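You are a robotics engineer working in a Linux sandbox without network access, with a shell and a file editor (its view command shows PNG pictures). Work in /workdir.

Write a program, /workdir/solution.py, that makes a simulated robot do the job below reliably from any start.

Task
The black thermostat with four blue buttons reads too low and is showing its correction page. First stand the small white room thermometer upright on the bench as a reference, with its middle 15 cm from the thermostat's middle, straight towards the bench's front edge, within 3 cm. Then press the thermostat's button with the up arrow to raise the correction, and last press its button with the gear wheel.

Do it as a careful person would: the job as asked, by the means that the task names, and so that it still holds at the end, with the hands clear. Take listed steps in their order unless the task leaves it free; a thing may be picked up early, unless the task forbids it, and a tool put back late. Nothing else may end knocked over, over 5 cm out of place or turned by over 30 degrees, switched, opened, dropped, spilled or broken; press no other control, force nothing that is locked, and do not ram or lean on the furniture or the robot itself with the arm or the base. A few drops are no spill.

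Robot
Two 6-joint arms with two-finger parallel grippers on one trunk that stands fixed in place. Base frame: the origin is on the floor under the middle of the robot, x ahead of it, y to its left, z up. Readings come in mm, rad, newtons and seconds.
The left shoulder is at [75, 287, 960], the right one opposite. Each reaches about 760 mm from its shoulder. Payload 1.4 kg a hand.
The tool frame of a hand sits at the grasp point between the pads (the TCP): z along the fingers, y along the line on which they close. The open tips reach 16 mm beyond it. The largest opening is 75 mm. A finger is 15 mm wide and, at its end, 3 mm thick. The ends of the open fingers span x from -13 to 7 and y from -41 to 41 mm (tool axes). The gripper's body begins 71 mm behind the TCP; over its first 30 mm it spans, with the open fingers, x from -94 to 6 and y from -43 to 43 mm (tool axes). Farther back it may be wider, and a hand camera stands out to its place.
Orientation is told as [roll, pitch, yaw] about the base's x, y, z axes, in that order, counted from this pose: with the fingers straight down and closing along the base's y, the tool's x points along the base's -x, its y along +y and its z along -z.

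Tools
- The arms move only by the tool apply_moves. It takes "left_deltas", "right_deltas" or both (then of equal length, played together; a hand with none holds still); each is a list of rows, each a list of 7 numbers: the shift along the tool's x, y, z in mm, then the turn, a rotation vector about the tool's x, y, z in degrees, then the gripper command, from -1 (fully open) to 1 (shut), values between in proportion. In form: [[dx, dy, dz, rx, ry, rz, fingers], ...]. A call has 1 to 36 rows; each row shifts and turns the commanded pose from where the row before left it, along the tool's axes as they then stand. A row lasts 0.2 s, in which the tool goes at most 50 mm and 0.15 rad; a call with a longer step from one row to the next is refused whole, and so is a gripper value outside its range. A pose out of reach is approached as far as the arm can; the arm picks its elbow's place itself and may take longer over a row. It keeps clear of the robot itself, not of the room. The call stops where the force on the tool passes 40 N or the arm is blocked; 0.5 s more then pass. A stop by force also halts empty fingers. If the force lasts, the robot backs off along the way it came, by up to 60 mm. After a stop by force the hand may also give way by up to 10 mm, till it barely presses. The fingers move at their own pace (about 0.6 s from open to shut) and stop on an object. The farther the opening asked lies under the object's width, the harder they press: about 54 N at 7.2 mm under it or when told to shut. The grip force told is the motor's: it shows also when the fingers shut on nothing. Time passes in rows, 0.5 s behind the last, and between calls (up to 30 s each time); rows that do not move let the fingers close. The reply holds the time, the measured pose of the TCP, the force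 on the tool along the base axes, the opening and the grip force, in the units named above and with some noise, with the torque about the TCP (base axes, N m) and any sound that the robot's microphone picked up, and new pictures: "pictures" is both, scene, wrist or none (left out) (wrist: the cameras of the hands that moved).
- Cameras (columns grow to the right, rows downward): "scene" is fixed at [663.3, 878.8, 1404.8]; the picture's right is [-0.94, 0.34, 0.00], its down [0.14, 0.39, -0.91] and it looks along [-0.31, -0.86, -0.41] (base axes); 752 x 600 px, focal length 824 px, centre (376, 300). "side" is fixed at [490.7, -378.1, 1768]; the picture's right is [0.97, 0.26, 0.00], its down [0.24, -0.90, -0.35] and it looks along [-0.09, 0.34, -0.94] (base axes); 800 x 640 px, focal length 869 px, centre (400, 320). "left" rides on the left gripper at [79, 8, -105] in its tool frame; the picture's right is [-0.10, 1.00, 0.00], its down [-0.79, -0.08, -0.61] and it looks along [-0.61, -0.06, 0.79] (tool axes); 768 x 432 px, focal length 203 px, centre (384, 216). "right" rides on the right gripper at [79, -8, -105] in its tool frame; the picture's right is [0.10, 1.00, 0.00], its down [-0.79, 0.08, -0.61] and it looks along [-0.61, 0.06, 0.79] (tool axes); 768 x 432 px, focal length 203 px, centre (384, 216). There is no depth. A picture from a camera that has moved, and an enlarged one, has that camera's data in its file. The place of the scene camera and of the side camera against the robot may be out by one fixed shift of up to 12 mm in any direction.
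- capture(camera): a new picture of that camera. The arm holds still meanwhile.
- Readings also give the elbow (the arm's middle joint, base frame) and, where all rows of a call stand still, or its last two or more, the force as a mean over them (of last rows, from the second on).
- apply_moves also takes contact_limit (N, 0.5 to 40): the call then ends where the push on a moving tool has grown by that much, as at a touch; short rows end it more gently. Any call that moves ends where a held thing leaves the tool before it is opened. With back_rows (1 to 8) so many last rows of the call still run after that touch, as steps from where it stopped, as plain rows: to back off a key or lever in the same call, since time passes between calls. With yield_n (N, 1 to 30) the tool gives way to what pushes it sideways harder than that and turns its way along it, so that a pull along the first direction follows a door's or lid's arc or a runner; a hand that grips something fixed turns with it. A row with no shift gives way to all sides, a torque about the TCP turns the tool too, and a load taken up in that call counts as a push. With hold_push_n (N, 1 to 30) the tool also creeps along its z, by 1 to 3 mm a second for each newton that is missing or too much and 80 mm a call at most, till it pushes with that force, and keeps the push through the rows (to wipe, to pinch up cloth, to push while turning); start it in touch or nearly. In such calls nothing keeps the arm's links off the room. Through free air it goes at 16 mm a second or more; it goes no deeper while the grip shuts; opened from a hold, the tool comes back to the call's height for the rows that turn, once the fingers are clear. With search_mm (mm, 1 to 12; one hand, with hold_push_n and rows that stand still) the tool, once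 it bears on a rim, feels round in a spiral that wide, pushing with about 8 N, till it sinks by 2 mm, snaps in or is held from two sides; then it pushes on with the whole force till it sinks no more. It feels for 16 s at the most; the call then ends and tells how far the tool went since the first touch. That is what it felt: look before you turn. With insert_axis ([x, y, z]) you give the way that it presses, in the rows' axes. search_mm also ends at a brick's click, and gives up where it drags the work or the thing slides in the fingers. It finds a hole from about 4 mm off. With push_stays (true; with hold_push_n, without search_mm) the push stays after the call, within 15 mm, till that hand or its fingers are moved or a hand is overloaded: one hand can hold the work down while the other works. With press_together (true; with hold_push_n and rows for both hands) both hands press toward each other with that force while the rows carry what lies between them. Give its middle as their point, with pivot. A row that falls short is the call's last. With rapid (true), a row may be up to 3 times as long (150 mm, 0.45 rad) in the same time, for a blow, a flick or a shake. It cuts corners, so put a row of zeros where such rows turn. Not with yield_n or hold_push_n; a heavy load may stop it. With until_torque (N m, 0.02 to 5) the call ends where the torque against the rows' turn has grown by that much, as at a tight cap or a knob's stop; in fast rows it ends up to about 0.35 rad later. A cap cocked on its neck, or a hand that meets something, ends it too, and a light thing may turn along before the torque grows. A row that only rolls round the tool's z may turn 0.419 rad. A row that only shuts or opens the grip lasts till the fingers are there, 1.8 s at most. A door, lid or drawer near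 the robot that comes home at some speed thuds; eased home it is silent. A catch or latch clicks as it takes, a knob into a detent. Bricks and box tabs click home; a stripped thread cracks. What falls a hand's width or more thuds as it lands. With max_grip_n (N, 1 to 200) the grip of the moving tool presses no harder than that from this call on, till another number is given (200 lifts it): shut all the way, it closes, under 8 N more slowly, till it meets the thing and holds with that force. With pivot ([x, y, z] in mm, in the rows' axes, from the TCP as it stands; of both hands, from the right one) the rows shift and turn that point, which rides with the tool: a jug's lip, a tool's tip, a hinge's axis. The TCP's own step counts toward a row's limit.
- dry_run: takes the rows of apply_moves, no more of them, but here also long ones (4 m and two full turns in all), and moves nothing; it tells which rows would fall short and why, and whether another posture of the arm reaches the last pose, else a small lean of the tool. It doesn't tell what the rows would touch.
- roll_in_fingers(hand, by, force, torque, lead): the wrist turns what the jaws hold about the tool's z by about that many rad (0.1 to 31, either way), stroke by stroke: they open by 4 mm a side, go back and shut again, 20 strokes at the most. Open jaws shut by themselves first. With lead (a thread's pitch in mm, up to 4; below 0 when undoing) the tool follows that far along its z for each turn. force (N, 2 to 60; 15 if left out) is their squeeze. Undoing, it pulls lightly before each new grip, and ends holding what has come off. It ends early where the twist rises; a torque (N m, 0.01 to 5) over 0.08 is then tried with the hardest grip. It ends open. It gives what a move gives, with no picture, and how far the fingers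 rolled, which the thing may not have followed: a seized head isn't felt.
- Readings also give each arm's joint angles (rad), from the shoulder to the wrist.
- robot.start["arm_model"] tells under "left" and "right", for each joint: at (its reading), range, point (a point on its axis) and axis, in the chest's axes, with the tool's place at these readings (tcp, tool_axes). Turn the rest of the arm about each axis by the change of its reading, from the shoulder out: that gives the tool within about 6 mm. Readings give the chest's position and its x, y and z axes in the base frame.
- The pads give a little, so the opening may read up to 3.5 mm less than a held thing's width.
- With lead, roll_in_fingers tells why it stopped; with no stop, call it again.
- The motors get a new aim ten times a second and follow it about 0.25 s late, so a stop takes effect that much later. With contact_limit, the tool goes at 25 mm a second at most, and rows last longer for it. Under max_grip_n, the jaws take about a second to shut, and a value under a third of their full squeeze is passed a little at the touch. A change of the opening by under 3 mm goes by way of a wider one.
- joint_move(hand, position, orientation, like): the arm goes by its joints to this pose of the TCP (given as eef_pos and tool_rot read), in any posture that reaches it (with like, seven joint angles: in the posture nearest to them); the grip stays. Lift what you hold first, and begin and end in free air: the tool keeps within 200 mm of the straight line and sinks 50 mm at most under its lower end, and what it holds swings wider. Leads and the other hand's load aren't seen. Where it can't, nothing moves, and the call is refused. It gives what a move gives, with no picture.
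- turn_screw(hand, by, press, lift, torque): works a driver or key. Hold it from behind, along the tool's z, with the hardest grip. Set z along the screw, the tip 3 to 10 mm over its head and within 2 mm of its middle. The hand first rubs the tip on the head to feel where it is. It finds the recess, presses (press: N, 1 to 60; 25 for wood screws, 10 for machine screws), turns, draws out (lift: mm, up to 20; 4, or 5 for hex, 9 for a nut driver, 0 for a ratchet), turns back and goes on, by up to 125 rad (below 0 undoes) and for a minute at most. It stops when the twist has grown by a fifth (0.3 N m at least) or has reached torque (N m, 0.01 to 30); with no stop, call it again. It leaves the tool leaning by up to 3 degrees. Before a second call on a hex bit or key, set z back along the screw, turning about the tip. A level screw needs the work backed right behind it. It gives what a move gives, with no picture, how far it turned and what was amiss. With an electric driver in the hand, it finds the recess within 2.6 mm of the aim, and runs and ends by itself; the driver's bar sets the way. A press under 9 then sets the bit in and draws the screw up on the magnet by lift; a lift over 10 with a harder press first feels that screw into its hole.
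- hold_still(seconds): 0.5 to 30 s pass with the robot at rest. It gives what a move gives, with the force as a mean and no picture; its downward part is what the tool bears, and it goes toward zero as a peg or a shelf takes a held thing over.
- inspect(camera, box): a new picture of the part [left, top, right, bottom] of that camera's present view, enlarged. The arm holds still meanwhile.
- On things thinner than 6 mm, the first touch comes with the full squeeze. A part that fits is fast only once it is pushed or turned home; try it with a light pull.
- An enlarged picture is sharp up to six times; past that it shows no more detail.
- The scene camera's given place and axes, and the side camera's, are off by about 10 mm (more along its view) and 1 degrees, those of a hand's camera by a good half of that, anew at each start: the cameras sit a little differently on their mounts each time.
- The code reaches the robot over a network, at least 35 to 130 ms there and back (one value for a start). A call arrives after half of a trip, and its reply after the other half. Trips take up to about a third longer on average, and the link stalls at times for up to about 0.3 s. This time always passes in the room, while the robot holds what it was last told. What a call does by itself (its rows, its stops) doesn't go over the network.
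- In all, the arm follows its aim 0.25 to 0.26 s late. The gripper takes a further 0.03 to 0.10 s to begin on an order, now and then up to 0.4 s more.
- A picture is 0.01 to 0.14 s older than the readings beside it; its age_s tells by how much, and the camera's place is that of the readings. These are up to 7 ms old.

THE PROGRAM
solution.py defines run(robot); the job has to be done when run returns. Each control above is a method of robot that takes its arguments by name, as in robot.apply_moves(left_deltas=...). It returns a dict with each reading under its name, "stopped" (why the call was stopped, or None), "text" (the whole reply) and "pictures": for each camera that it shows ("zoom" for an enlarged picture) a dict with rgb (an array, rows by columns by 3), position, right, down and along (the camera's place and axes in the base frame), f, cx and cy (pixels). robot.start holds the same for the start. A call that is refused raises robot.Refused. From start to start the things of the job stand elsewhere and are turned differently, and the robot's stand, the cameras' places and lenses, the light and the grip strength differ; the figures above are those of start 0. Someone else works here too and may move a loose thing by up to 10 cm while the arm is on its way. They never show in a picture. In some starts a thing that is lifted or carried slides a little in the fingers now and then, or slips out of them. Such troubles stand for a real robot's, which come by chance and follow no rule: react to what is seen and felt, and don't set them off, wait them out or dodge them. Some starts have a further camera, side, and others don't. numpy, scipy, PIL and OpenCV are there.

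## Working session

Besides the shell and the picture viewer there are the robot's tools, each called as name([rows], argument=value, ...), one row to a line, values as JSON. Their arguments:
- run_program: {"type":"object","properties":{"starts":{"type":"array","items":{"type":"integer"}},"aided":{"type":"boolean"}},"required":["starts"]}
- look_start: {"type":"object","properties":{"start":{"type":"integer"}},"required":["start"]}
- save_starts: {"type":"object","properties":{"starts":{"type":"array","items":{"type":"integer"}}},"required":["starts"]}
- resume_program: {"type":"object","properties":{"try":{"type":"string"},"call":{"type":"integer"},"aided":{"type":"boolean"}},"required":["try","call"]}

Start 0 reads:
t: 0.0
left_eef_pos: [250.9, 108.8, 1017.3]
left_tool_rot: [0.002, -0.003, -0.003]
left_contact_force: [0.9, 0.0, 0.6]
left_ft_torque: [-0.04, 0.01, -0.01]
left_width: 74.9
left_grasp_force: 0.1
left_joint angles: [0.686, 0.126, 0.0, 1.545, 1.471, 1.576, 0.682]
left_elbow: [101.1, 266.1, 1222.0]
right_eef_pos: [266.7, -461.3, 1015.6]
right_tool_rot: [-0.014, 0.001, -0.004]
right_contact_force: [0.8, 1.0, 0.1]
right_ft_torque: [0.04, -0.02, 0.01]
right_width: 74.9
right_grasp_force: 0.0
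right_joint angles: [-0.565, 0.101, 0.0, 1.578, 1.457, 1.583, -0.562]
right_elbow: [99.1, -325.1, 1223.1]
chest position: [-0.1, -0.0, 959.9]
chest axes: [[1.0, -0.0002, 0.0], [0.0002, 1.0, 0.0], [0.0, 0.0, 1.0]]
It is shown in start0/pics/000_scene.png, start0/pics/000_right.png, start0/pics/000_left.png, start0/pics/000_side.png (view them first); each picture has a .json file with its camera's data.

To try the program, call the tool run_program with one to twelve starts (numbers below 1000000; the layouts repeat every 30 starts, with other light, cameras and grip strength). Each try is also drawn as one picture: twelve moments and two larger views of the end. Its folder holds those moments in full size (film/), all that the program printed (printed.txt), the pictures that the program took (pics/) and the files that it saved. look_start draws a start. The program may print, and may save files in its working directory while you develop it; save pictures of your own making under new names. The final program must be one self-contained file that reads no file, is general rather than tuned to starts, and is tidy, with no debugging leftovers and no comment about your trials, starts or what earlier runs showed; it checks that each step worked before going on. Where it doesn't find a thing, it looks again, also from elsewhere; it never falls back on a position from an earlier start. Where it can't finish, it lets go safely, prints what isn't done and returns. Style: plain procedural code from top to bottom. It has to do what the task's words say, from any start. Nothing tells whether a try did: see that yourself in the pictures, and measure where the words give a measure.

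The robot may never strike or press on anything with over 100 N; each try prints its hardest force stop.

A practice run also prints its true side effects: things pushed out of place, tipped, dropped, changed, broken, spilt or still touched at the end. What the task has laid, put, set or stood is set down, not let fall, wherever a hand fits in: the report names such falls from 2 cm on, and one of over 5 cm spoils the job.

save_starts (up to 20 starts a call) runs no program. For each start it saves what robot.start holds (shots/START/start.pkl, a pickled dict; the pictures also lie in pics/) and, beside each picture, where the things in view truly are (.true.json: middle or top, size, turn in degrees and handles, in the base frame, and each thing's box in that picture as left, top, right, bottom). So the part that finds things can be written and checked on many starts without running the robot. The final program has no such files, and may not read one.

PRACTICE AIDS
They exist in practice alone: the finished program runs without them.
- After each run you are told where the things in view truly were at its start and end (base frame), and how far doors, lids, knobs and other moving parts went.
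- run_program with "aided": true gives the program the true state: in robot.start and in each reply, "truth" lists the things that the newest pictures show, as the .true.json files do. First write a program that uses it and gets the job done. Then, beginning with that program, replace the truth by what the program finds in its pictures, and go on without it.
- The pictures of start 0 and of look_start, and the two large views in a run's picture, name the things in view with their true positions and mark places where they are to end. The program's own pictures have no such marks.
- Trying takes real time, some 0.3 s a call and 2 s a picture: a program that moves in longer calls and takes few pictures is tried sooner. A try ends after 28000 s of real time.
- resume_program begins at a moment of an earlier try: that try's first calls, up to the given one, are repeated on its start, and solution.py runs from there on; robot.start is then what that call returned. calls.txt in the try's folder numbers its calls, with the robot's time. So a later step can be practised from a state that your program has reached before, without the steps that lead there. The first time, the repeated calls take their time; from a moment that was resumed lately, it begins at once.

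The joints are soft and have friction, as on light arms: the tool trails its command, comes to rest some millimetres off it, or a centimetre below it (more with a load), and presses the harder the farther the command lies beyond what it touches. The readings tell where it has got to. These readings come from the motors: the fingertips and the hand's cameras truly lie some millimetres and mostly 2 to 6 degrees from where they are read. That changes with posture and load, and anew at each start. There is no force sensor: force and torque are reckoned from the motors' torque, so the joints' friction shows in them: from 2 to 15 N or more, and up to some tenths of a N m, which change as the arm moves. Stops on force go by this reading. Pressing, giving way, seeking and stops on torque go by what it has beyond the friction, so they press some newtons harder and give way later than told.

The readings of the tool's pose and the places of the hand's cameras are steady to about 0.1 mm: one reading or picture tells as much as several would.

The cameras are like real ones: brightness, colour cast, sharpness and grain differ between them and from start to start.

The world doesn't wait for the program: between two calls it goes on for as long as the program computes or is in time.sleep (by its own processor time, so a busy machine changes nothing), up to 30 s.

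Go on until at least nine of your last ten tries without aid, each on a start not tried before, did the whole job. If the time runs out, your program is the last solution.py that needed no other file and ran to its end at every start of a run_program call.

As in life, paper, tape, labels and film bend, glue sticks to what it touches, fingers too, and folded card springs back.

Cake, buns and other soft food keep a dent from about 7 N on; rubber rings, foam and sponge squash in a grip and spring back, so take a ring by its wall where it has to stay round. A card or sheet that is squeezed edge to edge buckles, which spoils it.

```bash
cd /workdir; ls -laR . | head -50; for f in start0/pics/*.json; do echo $f; cat $f; echo; done; nproc; free -g; python3 -V; pip list 2>/dev/null
```

```text
.:
total 16
drwxr-xr-x  4 agent agent 4096 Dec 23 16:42 .
drwxr-xr-x 22 root  root  4096 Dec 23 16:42 ..
drwxr-xr-x  2 agent agent 4096 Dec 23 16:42 pics
drwxr-xr-x  3 agent agent 4096 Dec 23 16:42 start0

./pics:
total 8
drwxr-xr-x 2 agent agent 4096 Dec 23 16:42 .
drwxr-xr-x 4 agent agent 4096 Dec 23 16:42 ..

./start0:
total 12
drwxr-xr-x 3 agent agent 4096 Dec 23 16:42 .
drwxr-xr-x 4 agent agent 4096 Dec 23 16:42 ..
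drwxr-xr-x 2 agent agent 4096 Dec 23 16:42 pics

./start0/pics:
total 2284
drwxr-xr-x 2 agent agent   4096 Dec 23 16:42 .
drwxr-xr-x 3 agent agent   4096 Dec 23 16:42 ..
-rw-r--r-- 1 agent agent    196 Jan  1  1970 000_left.json
-rw-r--r-- 1 agent agent 480768 Jan  1  1970 000_left.png
-rw-r--r-- 1 agent agent    197 Jan  1  1970 000_right.json
-rw-r--r-- 1 agent agent 455309 Jan  1  1970 000_right.png
-rw-r--r-- 1 agent agent    195 Jan  1  1970 000_scene.json
-rw-r--r-- 1 agent agent 566044 Jan  1  1970 000_scene.png
-rw-r--r-- 1 agent agent    195 Jan  1  1970 000_side.json
-rw-r--r-- 1 agent agent 801903 Jan  1  1970 000_side.png
start0/pics/000_left.json
{"position": [171.3, 116.9, 1122.3], "right": [0.1019, 0.9948, 0.0024], "down": [0.784, -0.0817, 0.6153], "along": [0.6123, -0.0609, -0.7882], "f": 203.4, "cx": 384.0, "cy": 216.0, "age_s": 0.119}
start0/pics/000_right.json
{"position": [188.0, -467.3, 1119.6], "right": [-0.0941, 0.9955, -0.0139], "down": [0.7881, 0.083, 0.6099], "along": [0.6084, 0.0465, -0.7923], "f": 203.4, "cx": 384.0, "cy": 216.0, "age_s": 0.103}
start0/pics/000_scene.json
{"position": [663.3, 878.8, 1404.8], "right": [-0.9415, 0.3369, 0.0], "down": [0.1392, 0.389, -0.9107], "along": [-0.3068, -0.8574, -0.4132], "f": 824.2, "cx": 376.0, "cy": 300.0, "age_s": 0.109}
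start0/pics/000_side.json
{"position": [490.7, -378.1, 1768.0], "right": [0.9659, 0.2588, 0.0], "down": [0.242, -0.9035, -0.3537], "along": [-0.0915, 0.3417, -0.9353], "f": 868.9, "cx": 400.0, "cy": 320.0, "age_s": 0.106}
2
               total        used        free      shared  buff/cache   available
Mem:               3           0           3           0           0           3
Swap:              0           0           0
Python 3.13.15
```

View /workdir/start0/pics/000_scene.png

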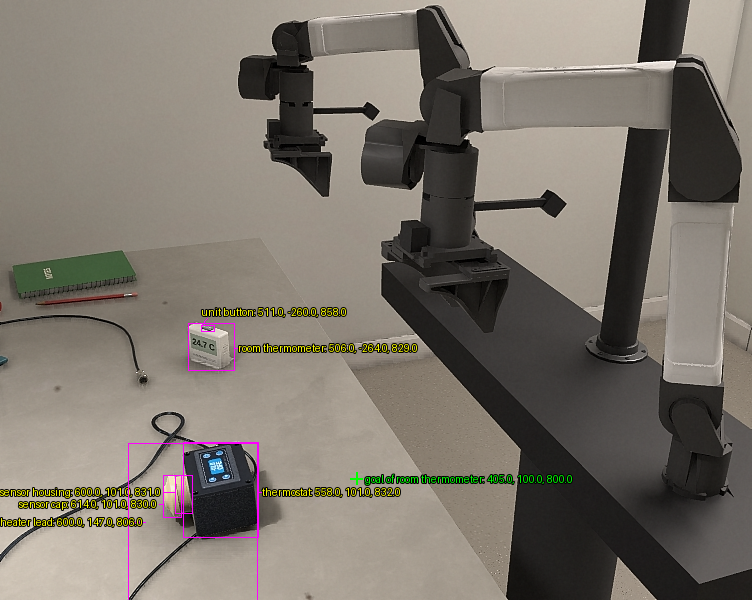

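View /workdir/start0/pics/000_side.png

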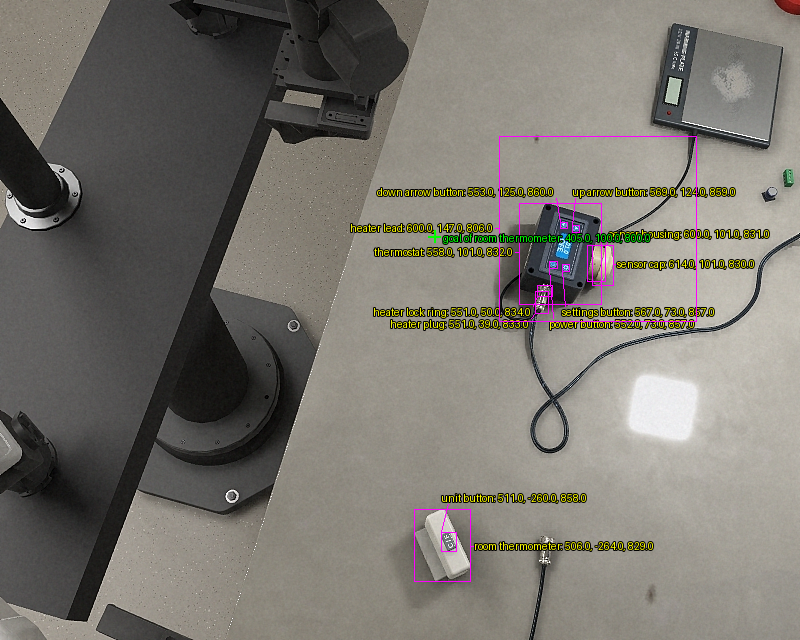

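View /workdir/start0/pics/000_left.png

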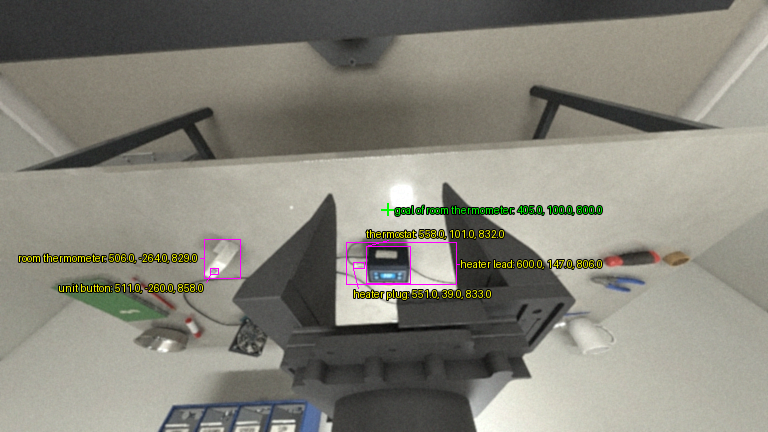

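View /workdir/start0/pics/000_right.png

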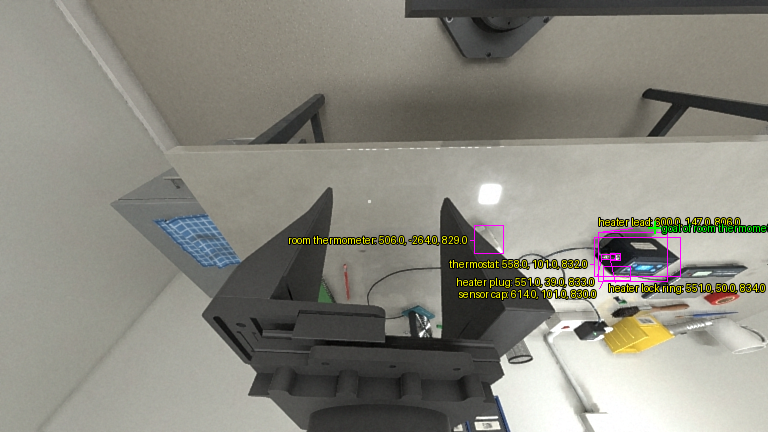

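save_starts(starts=[0,1,2,3,4,5,6,7,8,9,10,11,12,13,14,15,16,17,18,19])

```text
shots/0: start.pkl, pics/000_scene.true.json, pics/000_right.true.json, pics/000_left.true.json, pics/000_side.true.json
shots/1: start.pkl, pics/000_scene.true.json, pics/000_right.true.json, pics/000_left.true.json, pics/000_side.true.json
shots/2: start.pkl, pics/000_scene.true.json, pics/000_right.true.json, pics/000_left.true.json, pics/000_side.true.json
shots/3: start.pkl, pics/000_scene.true.json, pics/000_right.true.json, pics/000_left.true.json, pics/000_side.true.json
shots/4: start.pkl, pics/000_scene.true.json, pics/000_right.true.json, pics/000_left.true.json, pics/000_side.true.json
shots/5: start.pkl, pics/000_scene.true.json, pics/000_right.true.json, pics/000_left.true.json, pics/000_side.true.json
shots/6: start.pkl, pics/000_scene.true.json, pics/000_right.true.json, pics/000_left.true.json, pics/000_side.true.json
shots/7: start.pkl, pics/000_scene.true.json, pics/000_right.true.json, pics/000_left.true.json, pics/000_side.true.json
shots/8: start.pkl, pics/000_scene.true.json, pics/000_right.true.json, pics/000_left.true.json, pics/000_side.true.json
shots/9: start.pkl, pics/000_scene.true.json, pics/000_right.true.json, pics/000_left.true.json, pics/000_side.true.json
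shots/10: start.pkl, pics/000_scene.true.json, pics/000_right.true.json, pics/000_left.true.json, pics/000_side.true.json
shots/11: start.pkl, pics/000_scene.true.json, pics/000_right.true.json, pics/000_left.true.json, pics/000_side.true.json
shots/12: start.pkl, pics/000_scene.true.json, pics/000_right.true.json, pics/000_left.true.json, pics/000_side.true.json
shots/13: start.pkl, pics/000_scene.true.json, pics/000_right.true.json, pics/000_left.true.json, pics/000_side.true.json
shots/14: start.pkl, pics/000_scene.true.json, pics/000_right.true.json, pics/000_left.true.json, pics/000_side.true.json
shots/15: start.pkl, pics/000_scene.true.json, pics/000_right.true.json, pics/000_left.true.json, pics/000_side.true.json
shots/16: start.pkl, pics/000_scene.true.json, pics/000_right.true.json, pics/000_left.true.json, pics/000_side.true.json
shots/17: start.pkl, pics/000_scene.true.json, pics/000_right.true.json, pics/000_left.true.json, pics/000_side.true.json
shots/18: start.pkl, pics/000_scene.true.json, pics/000_right.true.json, pics/000_left.true.json, pics/000_side.true.json
shots/19: start.pkl, pics/000_scene.true.json, pics/000_right.true.json, pics/000_left.true.json, pics/000_side.true.json
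```

save_starts(starts=[20,21,22,23,24,25,26,27,28,29,30,31,32,33,34,35,36,37,38,39])

```text
shots/20: start.pkl, pics/000_scene.true.json, pics/000_right.true.json, pics/000_left.true.json, pics/000_side.true.json
shots/21: start.pkl, pics/000_scene.true.json, pics/000_right.true.json, pics/000_left.true.json, pics/000_side.true.json
shots/22: start.pkl, pics/000_scene.true.json, pics/000_right.true.json, pics/000_left.true.json, pics/000_side.true.json
shots/23: start.pkl, pics/000_scene.true.json, pics/000_right.true.json, pics/000_left.true.json, pics/000_side.true.json
shots/24: start.pkl, pics/000_scene.true.json, pics/000_right.true.json, pics/000_left.true.json, pics/000_side.true.json
shots/25: start.pkl, pics/000_scene.true.json, pics/000_right.true.json, pics/000_left.true.json, pics/000_side.true.json
shots/26: start.pkl, pics/000_scene.true.json, pics/000_right.true.json, pics/000_left.true.json, pics/000_side.true.json
shots/27: start.pkl, pics/000_scene.true.json, pics/000_right.true.json, pics/000_left.true.json, pics/000_side.true.json
shots/28: start.pkl, pics/000_scene.true.json, pics/000_right.true.json, pics/000_left.true.json, pics/000_side.true.json
shots/29: start.pkl, pics/000_scene.true.json, pics/000_right.true.json, pics/000_left.true.json, pics/000_side.true.json
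shots/30: start.pkl, pics/000_scene.true.json, pics/000_right.true.json, pics/000_left.true.json, pics/000_side.true.json
shots/31: start.pkl, pics/000_scene.true.json, pics/000_right.true.json, pics/000_left.true.json, pics/000_side.true.json
shots/32: start.pkl, pics/000_scene.true.json, pics/000_right.true.json, pics/000_left.true.json, pics/000_side.true.json
shots/33: start.pkl, pics/000_scene.true.json, pics/000_right.true.json, pics/000_left.true.json, pics/000_side.true.json
shots/34: start.pkl, pics/000_scene.true.json, pics/000_right.true.json, pics/000_left.true.json, pics/000_side.true.json
shots/35: start.pkl, pics/000_scene.true.json, pics/000_right.true.json, pics/000_left.true.json, pics/000_side.true.json
shots/36: start.pkl, pics/000_scene.true.json, pics/000_right.true.json, pics/000_left.true.json, pics/000_side.true.json
shots/37: start.pkl, pics/000_scene.true.json, pics/000_right.true.json, pics/000_left.true.json, pics/000_side.true.json
shots/38: start.pkl, pics/000_scene.true.json, pics/000_right.true.json, pics/000_left.true.json, pics/000_side.true.json
shots/39: start.pkl, pics/000_scene.true.json, pics/000_right.true.json, pics/000_left.true.json, pics/000_side.true.json
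```

```bash
cd /workdir; mkdir -p dev; cat > dev/summ.py <<'E'
import pickle,json,glob,sys,os
import numpy as np
def truth(s):
    d={}
    for f in glob.glob(f'/workdir/shots/{s}/pics/*.true.json'):
        for t in json.load(open(f))['things']:
            d.setdefault(t['name'],t)
    return d
if __name__=='__main__':
  for s in range(40):
    S=pickle.load(open(f'shots/{s}/start.pkl','rb')); T=truth(s)
    g=lambda n,k: T.get(n,{}).get(k)
    print(s,list(S['pictures']),'bench',g('work bench','top'),g('work bench','size'),g('work bench','yaw'))
    print('    stat',g('thermostat','centre'),g('thermostat','yaw'),g('thermostat','tilt'),g('thermostat','size'),' meter',g('room thermometer','centre'),g('room thermometer','yaw'),g('room thermometer','tilt'),g('room thermometer','size'))
    print('    up',g('up arrow button','handles'),'set',g('settings button','handles'),'dn',g('down arrow button','handles'),'pw',g('power button','handles'), 'scene',S['pictures']['scene']['position'], S['left_eef_pos'],S['right_eef_pos'])
E
python3 dev/summ.py
```

```text
0 ['scene', 'right', 'left', 'side'] bench [700.0, 50.0, 800.0] [1640.0, 740.0] -90.0
    stat [558.0, 101.0, 832.0] -92.0 4 [94.0, 69.0, 57.0]  meter [506.0, -264.0, 829.0] 129.0 0 [66.0, 38.0, 58.0]
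    up [[569.0, 124.0, 861.0]] set [[567.0, 73.0, 858.0]] dn [[553.0, 125.0, 861.0]] pw [[552.0, 73.0, 859.0]] scene [ 663.3  878.8 1404.8] [250.9, 108.8, 1017.3] [266.7, -461.3, 1015.6]
1 ['scene', 'right', 'left', 'side'] bench [700.0, 100.0, 800.0] [1640.0, 740.0] -90.0
    stat [622.0, 107.0, 830.0] -96.0 2 [94.0, 69.0, 57.0]  meter [490.0, -14.0, 829.0] -178.0 0 [66.0, 38.0, 58.0]
    up [[634.0, 130.0, 858.0]] set [[629.0, 79.0, 857.0]] dn [[619.0, 132.0, 859.0]] pw [[614.0, 80.0, 858.0]] scene [ 810.4  565.2 1247.6] [276.2, 189.9, 1017.3] [259.4, -85.2, 1017.7]
2 ['scene', 'right', 'left', 'side'] bench [750.0, 100.0, 800.0] [1640.0, 740.0] -90.0
    stat [594.0, 99.0, 828.0] -90.0 0 [94.0, 69.0, 57.0]  meter [421.0, -37.0, 829.0] -54.0 0 [66.0, 38.0, 58.0]
    up None set None dn None pw None scene [ 437.1 -928.9 1131.5] [295.4, 157.1, 1017.7] [279.9, -435.7, 1014.7]
3 ['scene', 'right', 'left', 'side'] bench [650.0, 100.0, 800.0] [1640.0, 740.0] -90.0
    stat [602.0, 120.0, 828.0] -92.0 0 [94.0, 69.0, 57.0]  meter [470.0, -79.0, 829.0] -165.0 0 [66.0, 38.0, 58.0]
    up [[611.0, 144.0, 856.0]] set [[610.0, 93.0, 856.0]] dn [[596.0, 145.0, 856.0]] pw [[595.0, 93.0, 856.0]] scene [ 733.3 -826.3 1243.3] [290.2, 166.3, 1017.2] [283.3, -434.7, 1014.8]
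4 ['scene', 'right', 'left', 'side'] bench [700.0, 50.0, 800.0] [1640.0, 740.0] -90.0
    stat [649.0, 101.0, 828.0] -99.0 0 [94.0, 69.0, 57.0]  meter [542.0, -119.0, 829.0] 37.0 0 [66.0, 38.0, 58.0]
    up [[661.0, 124.0, 856.0]] set [[653.0, 74.0, 856.0]] dn [[646.0, 127.0, 856.0]] pw [[638.0, 76.0, 856.0]] scene [ 601.5  620.3 1165. ] [298.8, 145.6, 1017.7] [276.5, -443.9, 1014.8]
5 ['scene', 'right', 'left', 'side'] bench [750.0, 100.0, 800.0] [1640.0, 740.0] -90.0
    stat None None None None  meter [567.0, -221.0, 829.0] -41.0 0 [66.0, 38.0, 58.0]
    up [[669.0, 26.0, 856.0]] set [[669.0, -26.0, 856.0]] dn [[654.0, 26.0, 856.0]] pw None scene [ 769.9 -888.8 1164. ] [249.6, 110.1, 1018.0] [246.5, -480.9, 1015.8]
6 ['scene', 'right', 'left', 'side'] bench [700.0, 150.0, 800.0] [1640.0, 740.0] -90.0
    stat [608.0, 136.0, 831.0] -94.0 3 [94.0, 69.0, 57.0]  meter [525.0, -162.0, 829.0] -155.0 0 [66.0, 38.0, 58.0]
    up [[619.0, 159.0, 859.0]] set [[615.0, 108.0, 858.0]] dn [[604.0, 160.0, 859.0]] pw [[600.0, 109.0, 858.0]] scene [ 701.3  561.4 1304.7] [280.3, 182.4, 1017.4] [282.7, -435.9, 1014.2]
7 ['scene', 'right', 'left', 'side'] bench [700.0, 50.0, 800.0] [1640.0, 740.0] -90.0
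    stat [649.0, 81.0, 828.0] -98.0 0 [94.0, 69.0, 57.0]  meter [527.0, -103.0, 829.0] -29.0 0 [66.0, 38.0, 58.0]
    up [[661.0, 104.0, 856.0]] set [[654.0, 53.0, 856.0]] dn [[646.0, 106.0, 856.0]] pw [[639.0, 55.0, 856.0]] scene [ 743.5 -614.1 1091.6] [295.7, 154.0, 1018.0] [251.9, -107.3, 1016.7]
8 ['scene', 'right', 'left', 'side'] bench [700.0, 100.0, 800.0] [1640.0, 740.0] -90.0
    stat [544.0, 142.0, 832.0] -93.0 4 [94.0, 69.0, 57.0]  meter [445.0, -178.0, 829.0] -39.0 0 [66.0, 38.0, 58.0]
    up None set None dn None pw None scene [ 560.7 -860.7 1257.5] [276.4, 189.0, 1017.2] [279.4, -437.1, 1014.6]
9 ['scene', 'right', 'left', 'side'] bench [700.0, 100.0, 800.0] [1640.0, 740.0] -90.0
    stat [543.0, 186.0, 831.0] -93.0 3 [94.0, 69.0, 57.0]  meter [533.0, -14.0, 829.0] -92.0 0 [66.0, 38.0, 58.0]
    up [[552.0, 212.0, 858.0]] set [[549.0, 161.0, 860.0]] dn [[537.0, 213.0, 858.0]] pw [[534.0, 161.0, 860.0]] scene [  99.9  618.7 1279.1] [283.3, 178.8, 1017.4] [293.8, -410.3, 1015.2]
10 ['scene', 'right', 'left', 'side'] bench [650.0, 100.0, 800.0] [1640.0, 740.0] -90.0
    stat [608.0, 140.0, 828.0] -90.0 0 [94.0, 69.0, 57.0]  meter [507.0, -185.0, 829.0] -112.0 0 [66.0, 38.0, 58.0]
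    up [[616.0, 165.0, 856.0]] set [[616.0, 113.0, 856.0]] dn [[601.0, 165.0, 856.0]] pw [[601.0, 113.0, 856.0]] scene [ 200.9  646.9 1137.2] [293.9, 161.9, 1017.8] [279.3, -440.7, 1015.6]
11 ['scene', 'right', 'left', 'side'] bench [700.0, 150.0, 800.0] [1640.0, 740.0] -90.0
    stat [686.0, 264.0, 830.0] -95.0 2 [94.0, 69.0, 57.0]  meter [555.0, 5.0, 829.0] -26.0 0 [66.0, 38.0, 58.0]
    up [[697.0, 287.0, 859.0]] set None dn [[682.0, 289.0, 859.0]] pw None scene [ 716.2 -723.9 1304.1] [286.7, 273.7, 1017.2] [397.2, -302.6, 884.4]
12 ['scene', 'right', 'left', 'side'] bench [700.0, 150.0, 800.0] [1640.0, 740.0] -90.0
    stat [643.0, 185.0, 830.0] -95.0 2 [94.0, 69.0, 57.0]  meter [561.0, 6.0, 829.0] -8.0 0 [66.0, 38.0, 58.0]
    up [[654.0, 209.0, 858.0]] set [[649.0, 157.0, 857.0]] dn [[639.0, 210.0, 859.0]] pw [[635.0, 158.0, 858.0]] scene [ 963.1 -545.5 1300.8] [277.3, 185.8, 1017.2] [397.8, -300.1, 884.5]
13 ['scene', 'right', 'left', 'side'] bench [750.0, 50.0, 800.0] [1640.0, 740.0] -90.0
    stat None None None None  meter [540.0, -119.0, 829.0] -50.0 0 [66.0, 38.0, 58.0]
    up [[694.0, 103.0, 858.0]] set [[689.0, 52.0, 857.0]] dn [[679.0, 105.0, 859.0]] pw [[675.0, 53.0, 858.0]] scene [ 681.9 -932.8 1111.6] [255.0, 102.4, 1017.8] [272.7, -449.2, 1014.5]
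14 ['scene', 'right', 'left', 'side'] bench [700.0, 150.0, 800.0] [1640.0, 740.0] -90.0
    stat [619.0, 232.0, 831.0] -88.0 4 [94.0, 69.0, 57.0]  meter [555.0, 100.0, 829.0] 2.0 0 [66.0, 38.0, 58.0]
    up [[628.0, 256.0, 860.0]] set [[630.0, 205.0, 858.0]] dn [[612.0, 255.0, 861.0]] pw [[615.0, 204.0, 859.0]] scene [ 731.6 -414.6 1265. ] [319.3, 328.0, 1017.5] [268.4, -40.8, 1017.4]
15 ['scene', 'right', 'left', 'side'] bench [700.0, 100.0, 800.0] [1640.0, 740.0] -90.0
    stat [646.0, 169.0, 830.0] -100.0 2 [94.0, 69.0, 57.0]  meter [550.0, -147.0, 829.0] 134.0 0 [66.0, 38.0, 58.0]
    up [[659.0, 191.0, 859.0]] set [[650.0, 141.0, 857.0]] dn [[644.0, 194.0, 859.0]] pw [[635.0, 143.0, 858.0]] scene [ 934.6  534.2 1172.6] [319.3, 231.1, 1017.4] [288.3, -426.4, 1014.5]
16 ['scene', 'right', 'left', 'side'] bench [750.0, 100.0, 800.0] [1640.0, 740.0] -90.0
    stat [680.0, 102.0, 830.0] -95.0 2 [94.0, 69.0, 57.0]  meter [563.0, -162.0, 829.0] -101.0 0 [66.0, 38.0, 58.0]
    up None set [[687.0, 74.0, 857.0]] dn None pw [[672.0, 75.0, 858.0]] scene [-283.9 1159.4 1347. ] [301.9, 142.3, 1018.0] [272.2, -448.2, 1013.5]
17 ['scene', 'right', 'left', 'side'] bench [700.0, 150.0, 800.0] [1640.0, 740.0] -90.0
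    stat [627.0, 182.0, 830.0] -95.0 2 [94.0, 69.0, 57.0]  meter [529.0, 58.0, 829.0] 155.0 0 [66.0, 38.0, 58.0]
    up [[639.0, 205.0, 858.0]] set [[634.0, 154.0, 857.0]] dn [[624.0, 207.0, 859.0]] pw [[619.0, 155.0, 858.0]] scene [  69.1  653.1 1110.6] [293.6, 262.8, 1017.5] [397.9, -300.7, 885.0]
18 ['scene', 'right', 'left', 'side'] bench [700.0, 100.0, 800.0] [1640.0, 740.0] -90.0
    stat [647.0, 134.0, 830.0] -94.0 2 [94.0, 69.0, 57.0]  meter [602.0, -59.0, 829.0] 7.0 0 [66.0, 38.0, 58.0]
    up [[658.0, 157.0, 858.0]] set [[654.0, 106.0, 857.0]] dn [[643.0, 159.0, 859.0]] pw [[639.0, 107.0, 858.0]] scene [ 956.5 -731.9 1197.1] [298.1, 147.1, 1017.7] [284.1, -430.9, 1014.7]
19 ['scene', 'right', 'left', 'side'] bench [700.0, 100.0, 800.0] [1640.0, 740.0] -90.0
    stat [639.0, 45.0, 828.0] -90.0 0 [94.0, 69.0, 57.0]  meter [547.0, -27.0, 829.0] 51.0 0 [66.0, 38.0, 58.0]
    up [[647.0, 70.0, 856.0]] set [[647.0, 18.0, 856.0]] dn [[632.0, 70.0, 856.0]] pw [[632.0, 18.0, 856.0]] scene [ 938.3  500.7 1121.8] [285.0, 175.1, 1017.4] [256.4, -89.0, 1017.5]
20 ['scene', 'right', 'left', 'side'] bench [700.0, 50.0, 800.0] [1640.0, 740.0] -90.0
    stat [581.0, 129.0, 832.0] -89.0 4 [94.0, 69.0, 57.0]  meter [495.0, -42.0, 829.0] -138.0 0 [66.0, 38.0, 58.0]
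    up None set None dn None pw None scene [ 426.9  951.4 1398.6] [289.5, 167.6, 1017.5] [286.1, -429.1, 1014.2]
21 ['scene', 'right', 'left', 'side'] bench [650.0, 100.0, 800.0] [1640.0, 740.0] -90.0
    stat [616.0, 160.0, 828.0] -93.0 0 [94.0, 69.0, 57.0]  meter [437.0, 40.0, 829.0] -28.0 0 [66.0, 38.0, 58.0]
    up [[625.0, 185.0, 856.0]] set [[623.0, 133.0, 856.0]] dn None pw [[608.0, 134.0, 856.0]] scene [ 739.7 -569.6 1118.6] [279.6, 181.0, 1017.7] [266.3, -63.2, 1017.6]
22 ['scene', 'right', 'left', 'side'] bench [700.0, 100.0, 800.0] [1640.0, 740.0] -90.0
    stat [564.0, 168.0, 832.0] -90.0 4 [94.0, 69.0, 57.0]  meter [392.0, -25.0, 829.0] -50.0 0 [66.0, 38.0, 58.0]
    up [[573.0, 191.0, 861.0]] set [[573.0, 140.0, 858.0]] dn [[558.0, 191.0, 862.0]] pw [[558.0, 139.0, 859.0]] scene [ 805.7  565.9 1174.8] [277.7, 182.1, 1017.5] [393.4, -302.7, 884.5]
23 ['scene', 'right', 'left', 'side'] bench [750.0, 150.0, 800.0] [1640.0, 740.0] -90.0
    stat [673.0, 197.0, 830.0] -101.0 2 [94.0, 69.0, 57.0]  meter [589.0, -56.0, 829.0] 136.0 0 [66.0, 38.0, 58.0]
    up None set None dn None pw None scene [ 975.2 -672.3 1303.6] [324.5, 229.0, 1018.1] [293.1, -412.2, 1015.7]
24 ['scene', 'right', 'left', 'side'] bench [650.0, 50.0, 800.0] [1640.0, 740.0] -90.0
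    stat [518.0, 7.0, 828.0] -90.0 0 [94.0, 69.0, 57.0]  meter [327.0, -208.0, 829.0] 77.0 0 [66.0, 38.0, 58.0]
    up [[526.0, 32.0, 856.0]] set [[526.0, -20.0, 856.0]] dn [[511.0, 32.0, 856.0]] pw [[511.0, -20.0, 856.0]] scene [ 729.3 -633.1 1188.7] [261.3, 81.3, 1017.7] [276.5, -185.6, 1017.6]
25 ['scene', 'right', 'left', 'side'] bench [700.0, 100.0, 800.0] [1640.0, 740.0] -90.0
    stat [628.0, 129.0, 830.0] -96.0 2 [94.0, 69.0, 57.0]  meter [533.0, -15.0, 829.0] 1.0 0 [66.0, 38.0, 58.0]
    up [[639.0, 152.0, 858.0]] set [[634.0, 101.0, 857.0]] dn [[624.0, 153.0, 859.0]] pw [[619.0, 102.0, 858.0]] scene [ 623.8  620.6 1244.9] [274.5, 189.2, 1017.5] [288.7, -424.2, 1015.3]
26 ['scene', 'right', 'left', 'side'] bench [700.0, 150.0, 800.0] [1640.0, 740.0] -90.0
    stat [609.0, 144.0, 831.0] -91.0 3 [94.0, 69.0, 57.0]  meter [534.0, 30.0, 829.0] -178.0 0 [66.0, 38.0, 58.0]
    up [[619.0, 168.0, 859.0]] set [[618.0, 117.0, 858.0]] dn [[604.0, 168.0, 860.0]] pw [[603.0, 117.0, 859.0]] scene [ 616.2  715.3 1229.4] [304.9, 249.1, 1017.6] [267.6, -51.2, 1017.3]
27 ['scene', 'right', 'left', 'side'] bench [650.0, 150.0, 800.0] [1640.0, 740.0] -90.0
    stat [553.0, 89.0, 828.0] -90.0 0 [94.0, 69.0, 57.0]  meter [393.0, -6.0, 829.0] 39.0 0 [66.0, 38.0, 58.0]
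    up None set None dn None pw None scene [ 661.5 -827.6 1231.6] [296.1, 155.6, 1017.4] [281.0, -434.9, 1015.0]
28 ['scene', 'right', 'left', 'side'] bench [650.0, 150.0, 800.0] [1640.0, 740.0] -90.0
    stat [586.0, 88.0, 828.0] -90.0 0 [94.0, 69.0, 57.0]  meter [469.0, -128.0, 829.0] 1.0 0 [66.0, 38.0, 58.0]
    up [[594.0, 113.0, 856.0]] set [[594.0, 61.0, 856.0]] dn [[579.0, 113.0, 856.0]] pw [[579.0, 61.0, 856.0]] scene [ 675.7  561.1 1199.6] [298.2, 149.3, 1017.9] [271.3, -449.4, 1015.6]
29 ['scene', 'right', 'left', 'side'] bench [750.0, 50.0, 800.0] [1640.0, 740.0] -90.0
    stat [683.0, 136.0, 830.0] -94.0 2 [94.0, 69.0, 57.0]  meter [550.0, -150.0, 829.0] -27.0 0 [66.0, 38.0, 58.0]
    up None set None dn None pw None scene [ 662.4 -877.6 1289.5] [299.7, 146.0, 1017.6] [281.2, -435.7, 1015.0]
30 ['scene', 'right', 'left', 'side'] bench [700.0, 50.0, 800.0] [1640.0, 740.0] -90.0
    stat [558.0, 101.0, 832.0] -92.0 4 [94.0, 69.0, 57.0]  meter [506.0, -264.0, 829.0] 129.0 0 [66.0, 38.0, 58.0]
    up None set None dn [[553.0, 125.0, 861.0]] pw [[552.0, 73.0, 859.0]] scene [ 701.8 -863.2 1238.9] [251.3, 104.0, 1017.4] [266.7, -461.2, 1015.6]
31 ['scene', 'right', 'left', 'side'] bench [700.0, 100.0, 800.0] [1640.0, 740.0] -90.0
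    stat [622.0, 107.0, 830.0] -96.0 2 [94.0, 69.0, 57.0]  meter [490.0, -14.0, 829.0] -178.0 0 [66.0, 38.0, 58.0]
    up [[634.0, 130.0, 858.0]] set [[629.0, 79.0, 857.0]] dn [[619.0, 132.0, 859.0]] pw [[614.0, 80.0, 858.0]] scene [ 920.9 -669.3 1254.7] [279.8, 182.1, 1017.3] [285.2, -428.7, 1015.8]
32 ['scene', 'right', 'left', 'side'] bench [750.0, 100.0, 800.0] [1640.0, 740.0] -90.0
    stat [594.0, 99.0, 828.0] -90.0 0 [94.0, 69.0, 57.0]  meter [421.0, -37.0, 829.0] -54.0 0 [66.0, 38.0, 58.0]
    up [[602.0, 124.0, 856.0]] set [[602.0, 72.0, 856.0]] dn [[587.0, 124.0, 856.0]] pw [[587.0, 72.0, 856.0]] scene [ 116.4 -584.6 1239.5] [295.7, 154.9, 1017.7] [254.8, -98.6, 1017.3]
33 ['scene', 'right', 'left', 'side'] bench [650.0, 100.0, 800.0] [1640.0, 740.0] -90.0
    stat [602.0, 120.0, 828.0] -92.0 0 [94.0, 69.0, 57.0]  meter [470.0, -79.0, 829.0] -165.0 0 [66.0, 38.0, 58.0]
    up None set None dn None pw None scene [ 700.6 -785.3 1243.2] [323.2, 227.6, 1017.3] [282.8, -433.9, 1013.9]
34 ['scene', 'right', 'left', 'side'] bench [700.0, 50.0, 800.0] [1640.0, 740.0] -90.0
    stat [649.0, 101.0, 828.0] -99.0 0 [94.0, 69.0, 57.0]  meter [542.0, -119.0, 829.0] 37.0 0 [66.0, 38.0, 58.0]
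    up None set None dn None pw None scene [ 948.5 -694.3 1247. ] [282.8, 174.6, 1017.6] [276.2, -443.3, 1014.8]
35 ['scene', 'right', 'left', 'side'] bench [750.0, 100.0, 800.0] [1640.0, 740.0] -90.0
    stat None None None None  meter [567.0, -221.0, 829.0] -41.0 0 [66.0, 38.0, 58.0]
    up None set None dn None pw None scene [  679.2 -1229.1  1430.1] [262.1, 74.6, 1016.6] [247.0, -482.1, 1016.1]
36 ['scene', 'right', 'left', 'side'] bench [700.0, 150.0, 800.0] [1640.0, 740.0] -90.0
    stat [608.0, 136.0, 831.0] -94.0 3 [94.0, 69.0, 57.0]  meter [525.0, -162.0, 829.0] -155.0 0 [66.0, 38.0, 58.0]
    up [[619.0, 159.0, 859.0]] set [[615.0, 108.0, 858.0]] dn [[604.0, 160.0, 859.0]] pw [[600.0, 109.0, 858.0]] scene [ 410.2  661.2 1195.5] [282.5, 179.5, 1017.2] [281.7, -435.7, 1014.1]
37 ['scene', 'right', 'left', 'side'] bench [700.0, 50.0, 800.0] [1640.0, 740.0] -90.0
    stat [649.0, 81.0, 828.0] -98.0 0 [94.0, 69.0, 57.0]  meter [527.0, -103.0, 829.0] -29.0 0 [66.0, 38.0, 58.0]
    up [[661.0, 104.0, 856.0]] set [[654.0, 53.0, 856.0]] dn [[646.0, 106.0, 856.0]] pw [[639.0, 55.0, 856.0]] scene [ 149.6 -572.2 1233.1] [293.0, 159.8, 1017.7] [249.8, -112.2, 1016.8]
38 ['scene', 'right', 'left', 'side'] bench [700.0, 100.0, 800.0] [1640.0, 740.0] -90.0
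    stat [544.0, 142.0, 832.0] -93.0 4 [94.0, 69.0, 57.0]  meter [445.0, -178.0, 829.0] -39.0 0 [66.0, 38.0, 58.0]
    up None set None dn None pw None scene [ 433.7 -880.5 1146.6] [320.3, 230.3, 1017.5] [280.0, -437.6, 1014.4]
39 ['scene', 'right', 'left', 'side'] bench [700.0, 100.0, 800.0] [1640.0, 740.0] -90.0
    stat [543.0, 186.0, 831.0] -93.0 3 [94.0, 69.0, 57.0]  meter [533.0, -14.0, 829.0] -92.0 0 [66.0, 38.0, 58.0]
    up [[552.0, 212.0, 858.0]] set [[549.0, 161.0, 860.0]] dn [[537.0, 213.0, 858.0]] pw [[534.0, 161.0, 860.0]] scene [  37.6  649.3 1099.3] [296.6, 260.9, 1017.2] [295.2, -411.1, 1015.6]
```

```bash
cd /workdir; cat > dev/mont.py <<'E'
import pickle,sys,cv2,numpy as np
def mont(ims,cols,w=None,labels=None):
    out=[]
    for i,im in enumerate(ims):
        if w: im=cv2.resize(im,(w,int(im.shape[0]*w/im.shape[1])),interpolation=cv2.INTER_AREA if w<im.shape[1] else cv2.INTER_CUBIC)
        im=np.ascontiguousarray(im).copy()
        if labels: cv2.putText(im,str(labels[i]),(4,16),0,0.5,(255,255,0),1)
        out.append(im)
    H=max(i.shape[0] for i in out); W=max(i.shape[1] for i in out)
    rows=(len(out)+cols-1)//cols
    M=np.zeros((rows*H,cols*W,3),np.uint8)
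    for i,im in enumerate(out):
        r,c=divmod(i,cols); M[r*H:r*H+im.shape[0],c*W:c*W+im.shape[1]]=im
    return M
def save(f,M): cv2.imwrite(f,M[...,::-1])
if __name__=='__main__':
    cam=sys.argv[1]; a,b=int(sys.argv[2]),int(sys.argv[3])
    ims=[pickle.load(open(f'/workdir/shots/{s}/start.pkl','rb'))['pictures'][cam]['rgb'] for s in range(a,b)]
    save(f'/workdir/dev/m_{cam}_{a}.png',mont(ims,4,500,list(range(a,b))))
E
python3 dev/mont.py scene 0 12; python3 dev/mont.py side 0 12;python3 dev/mont.py left 0 16
```

```text
(no output)
```

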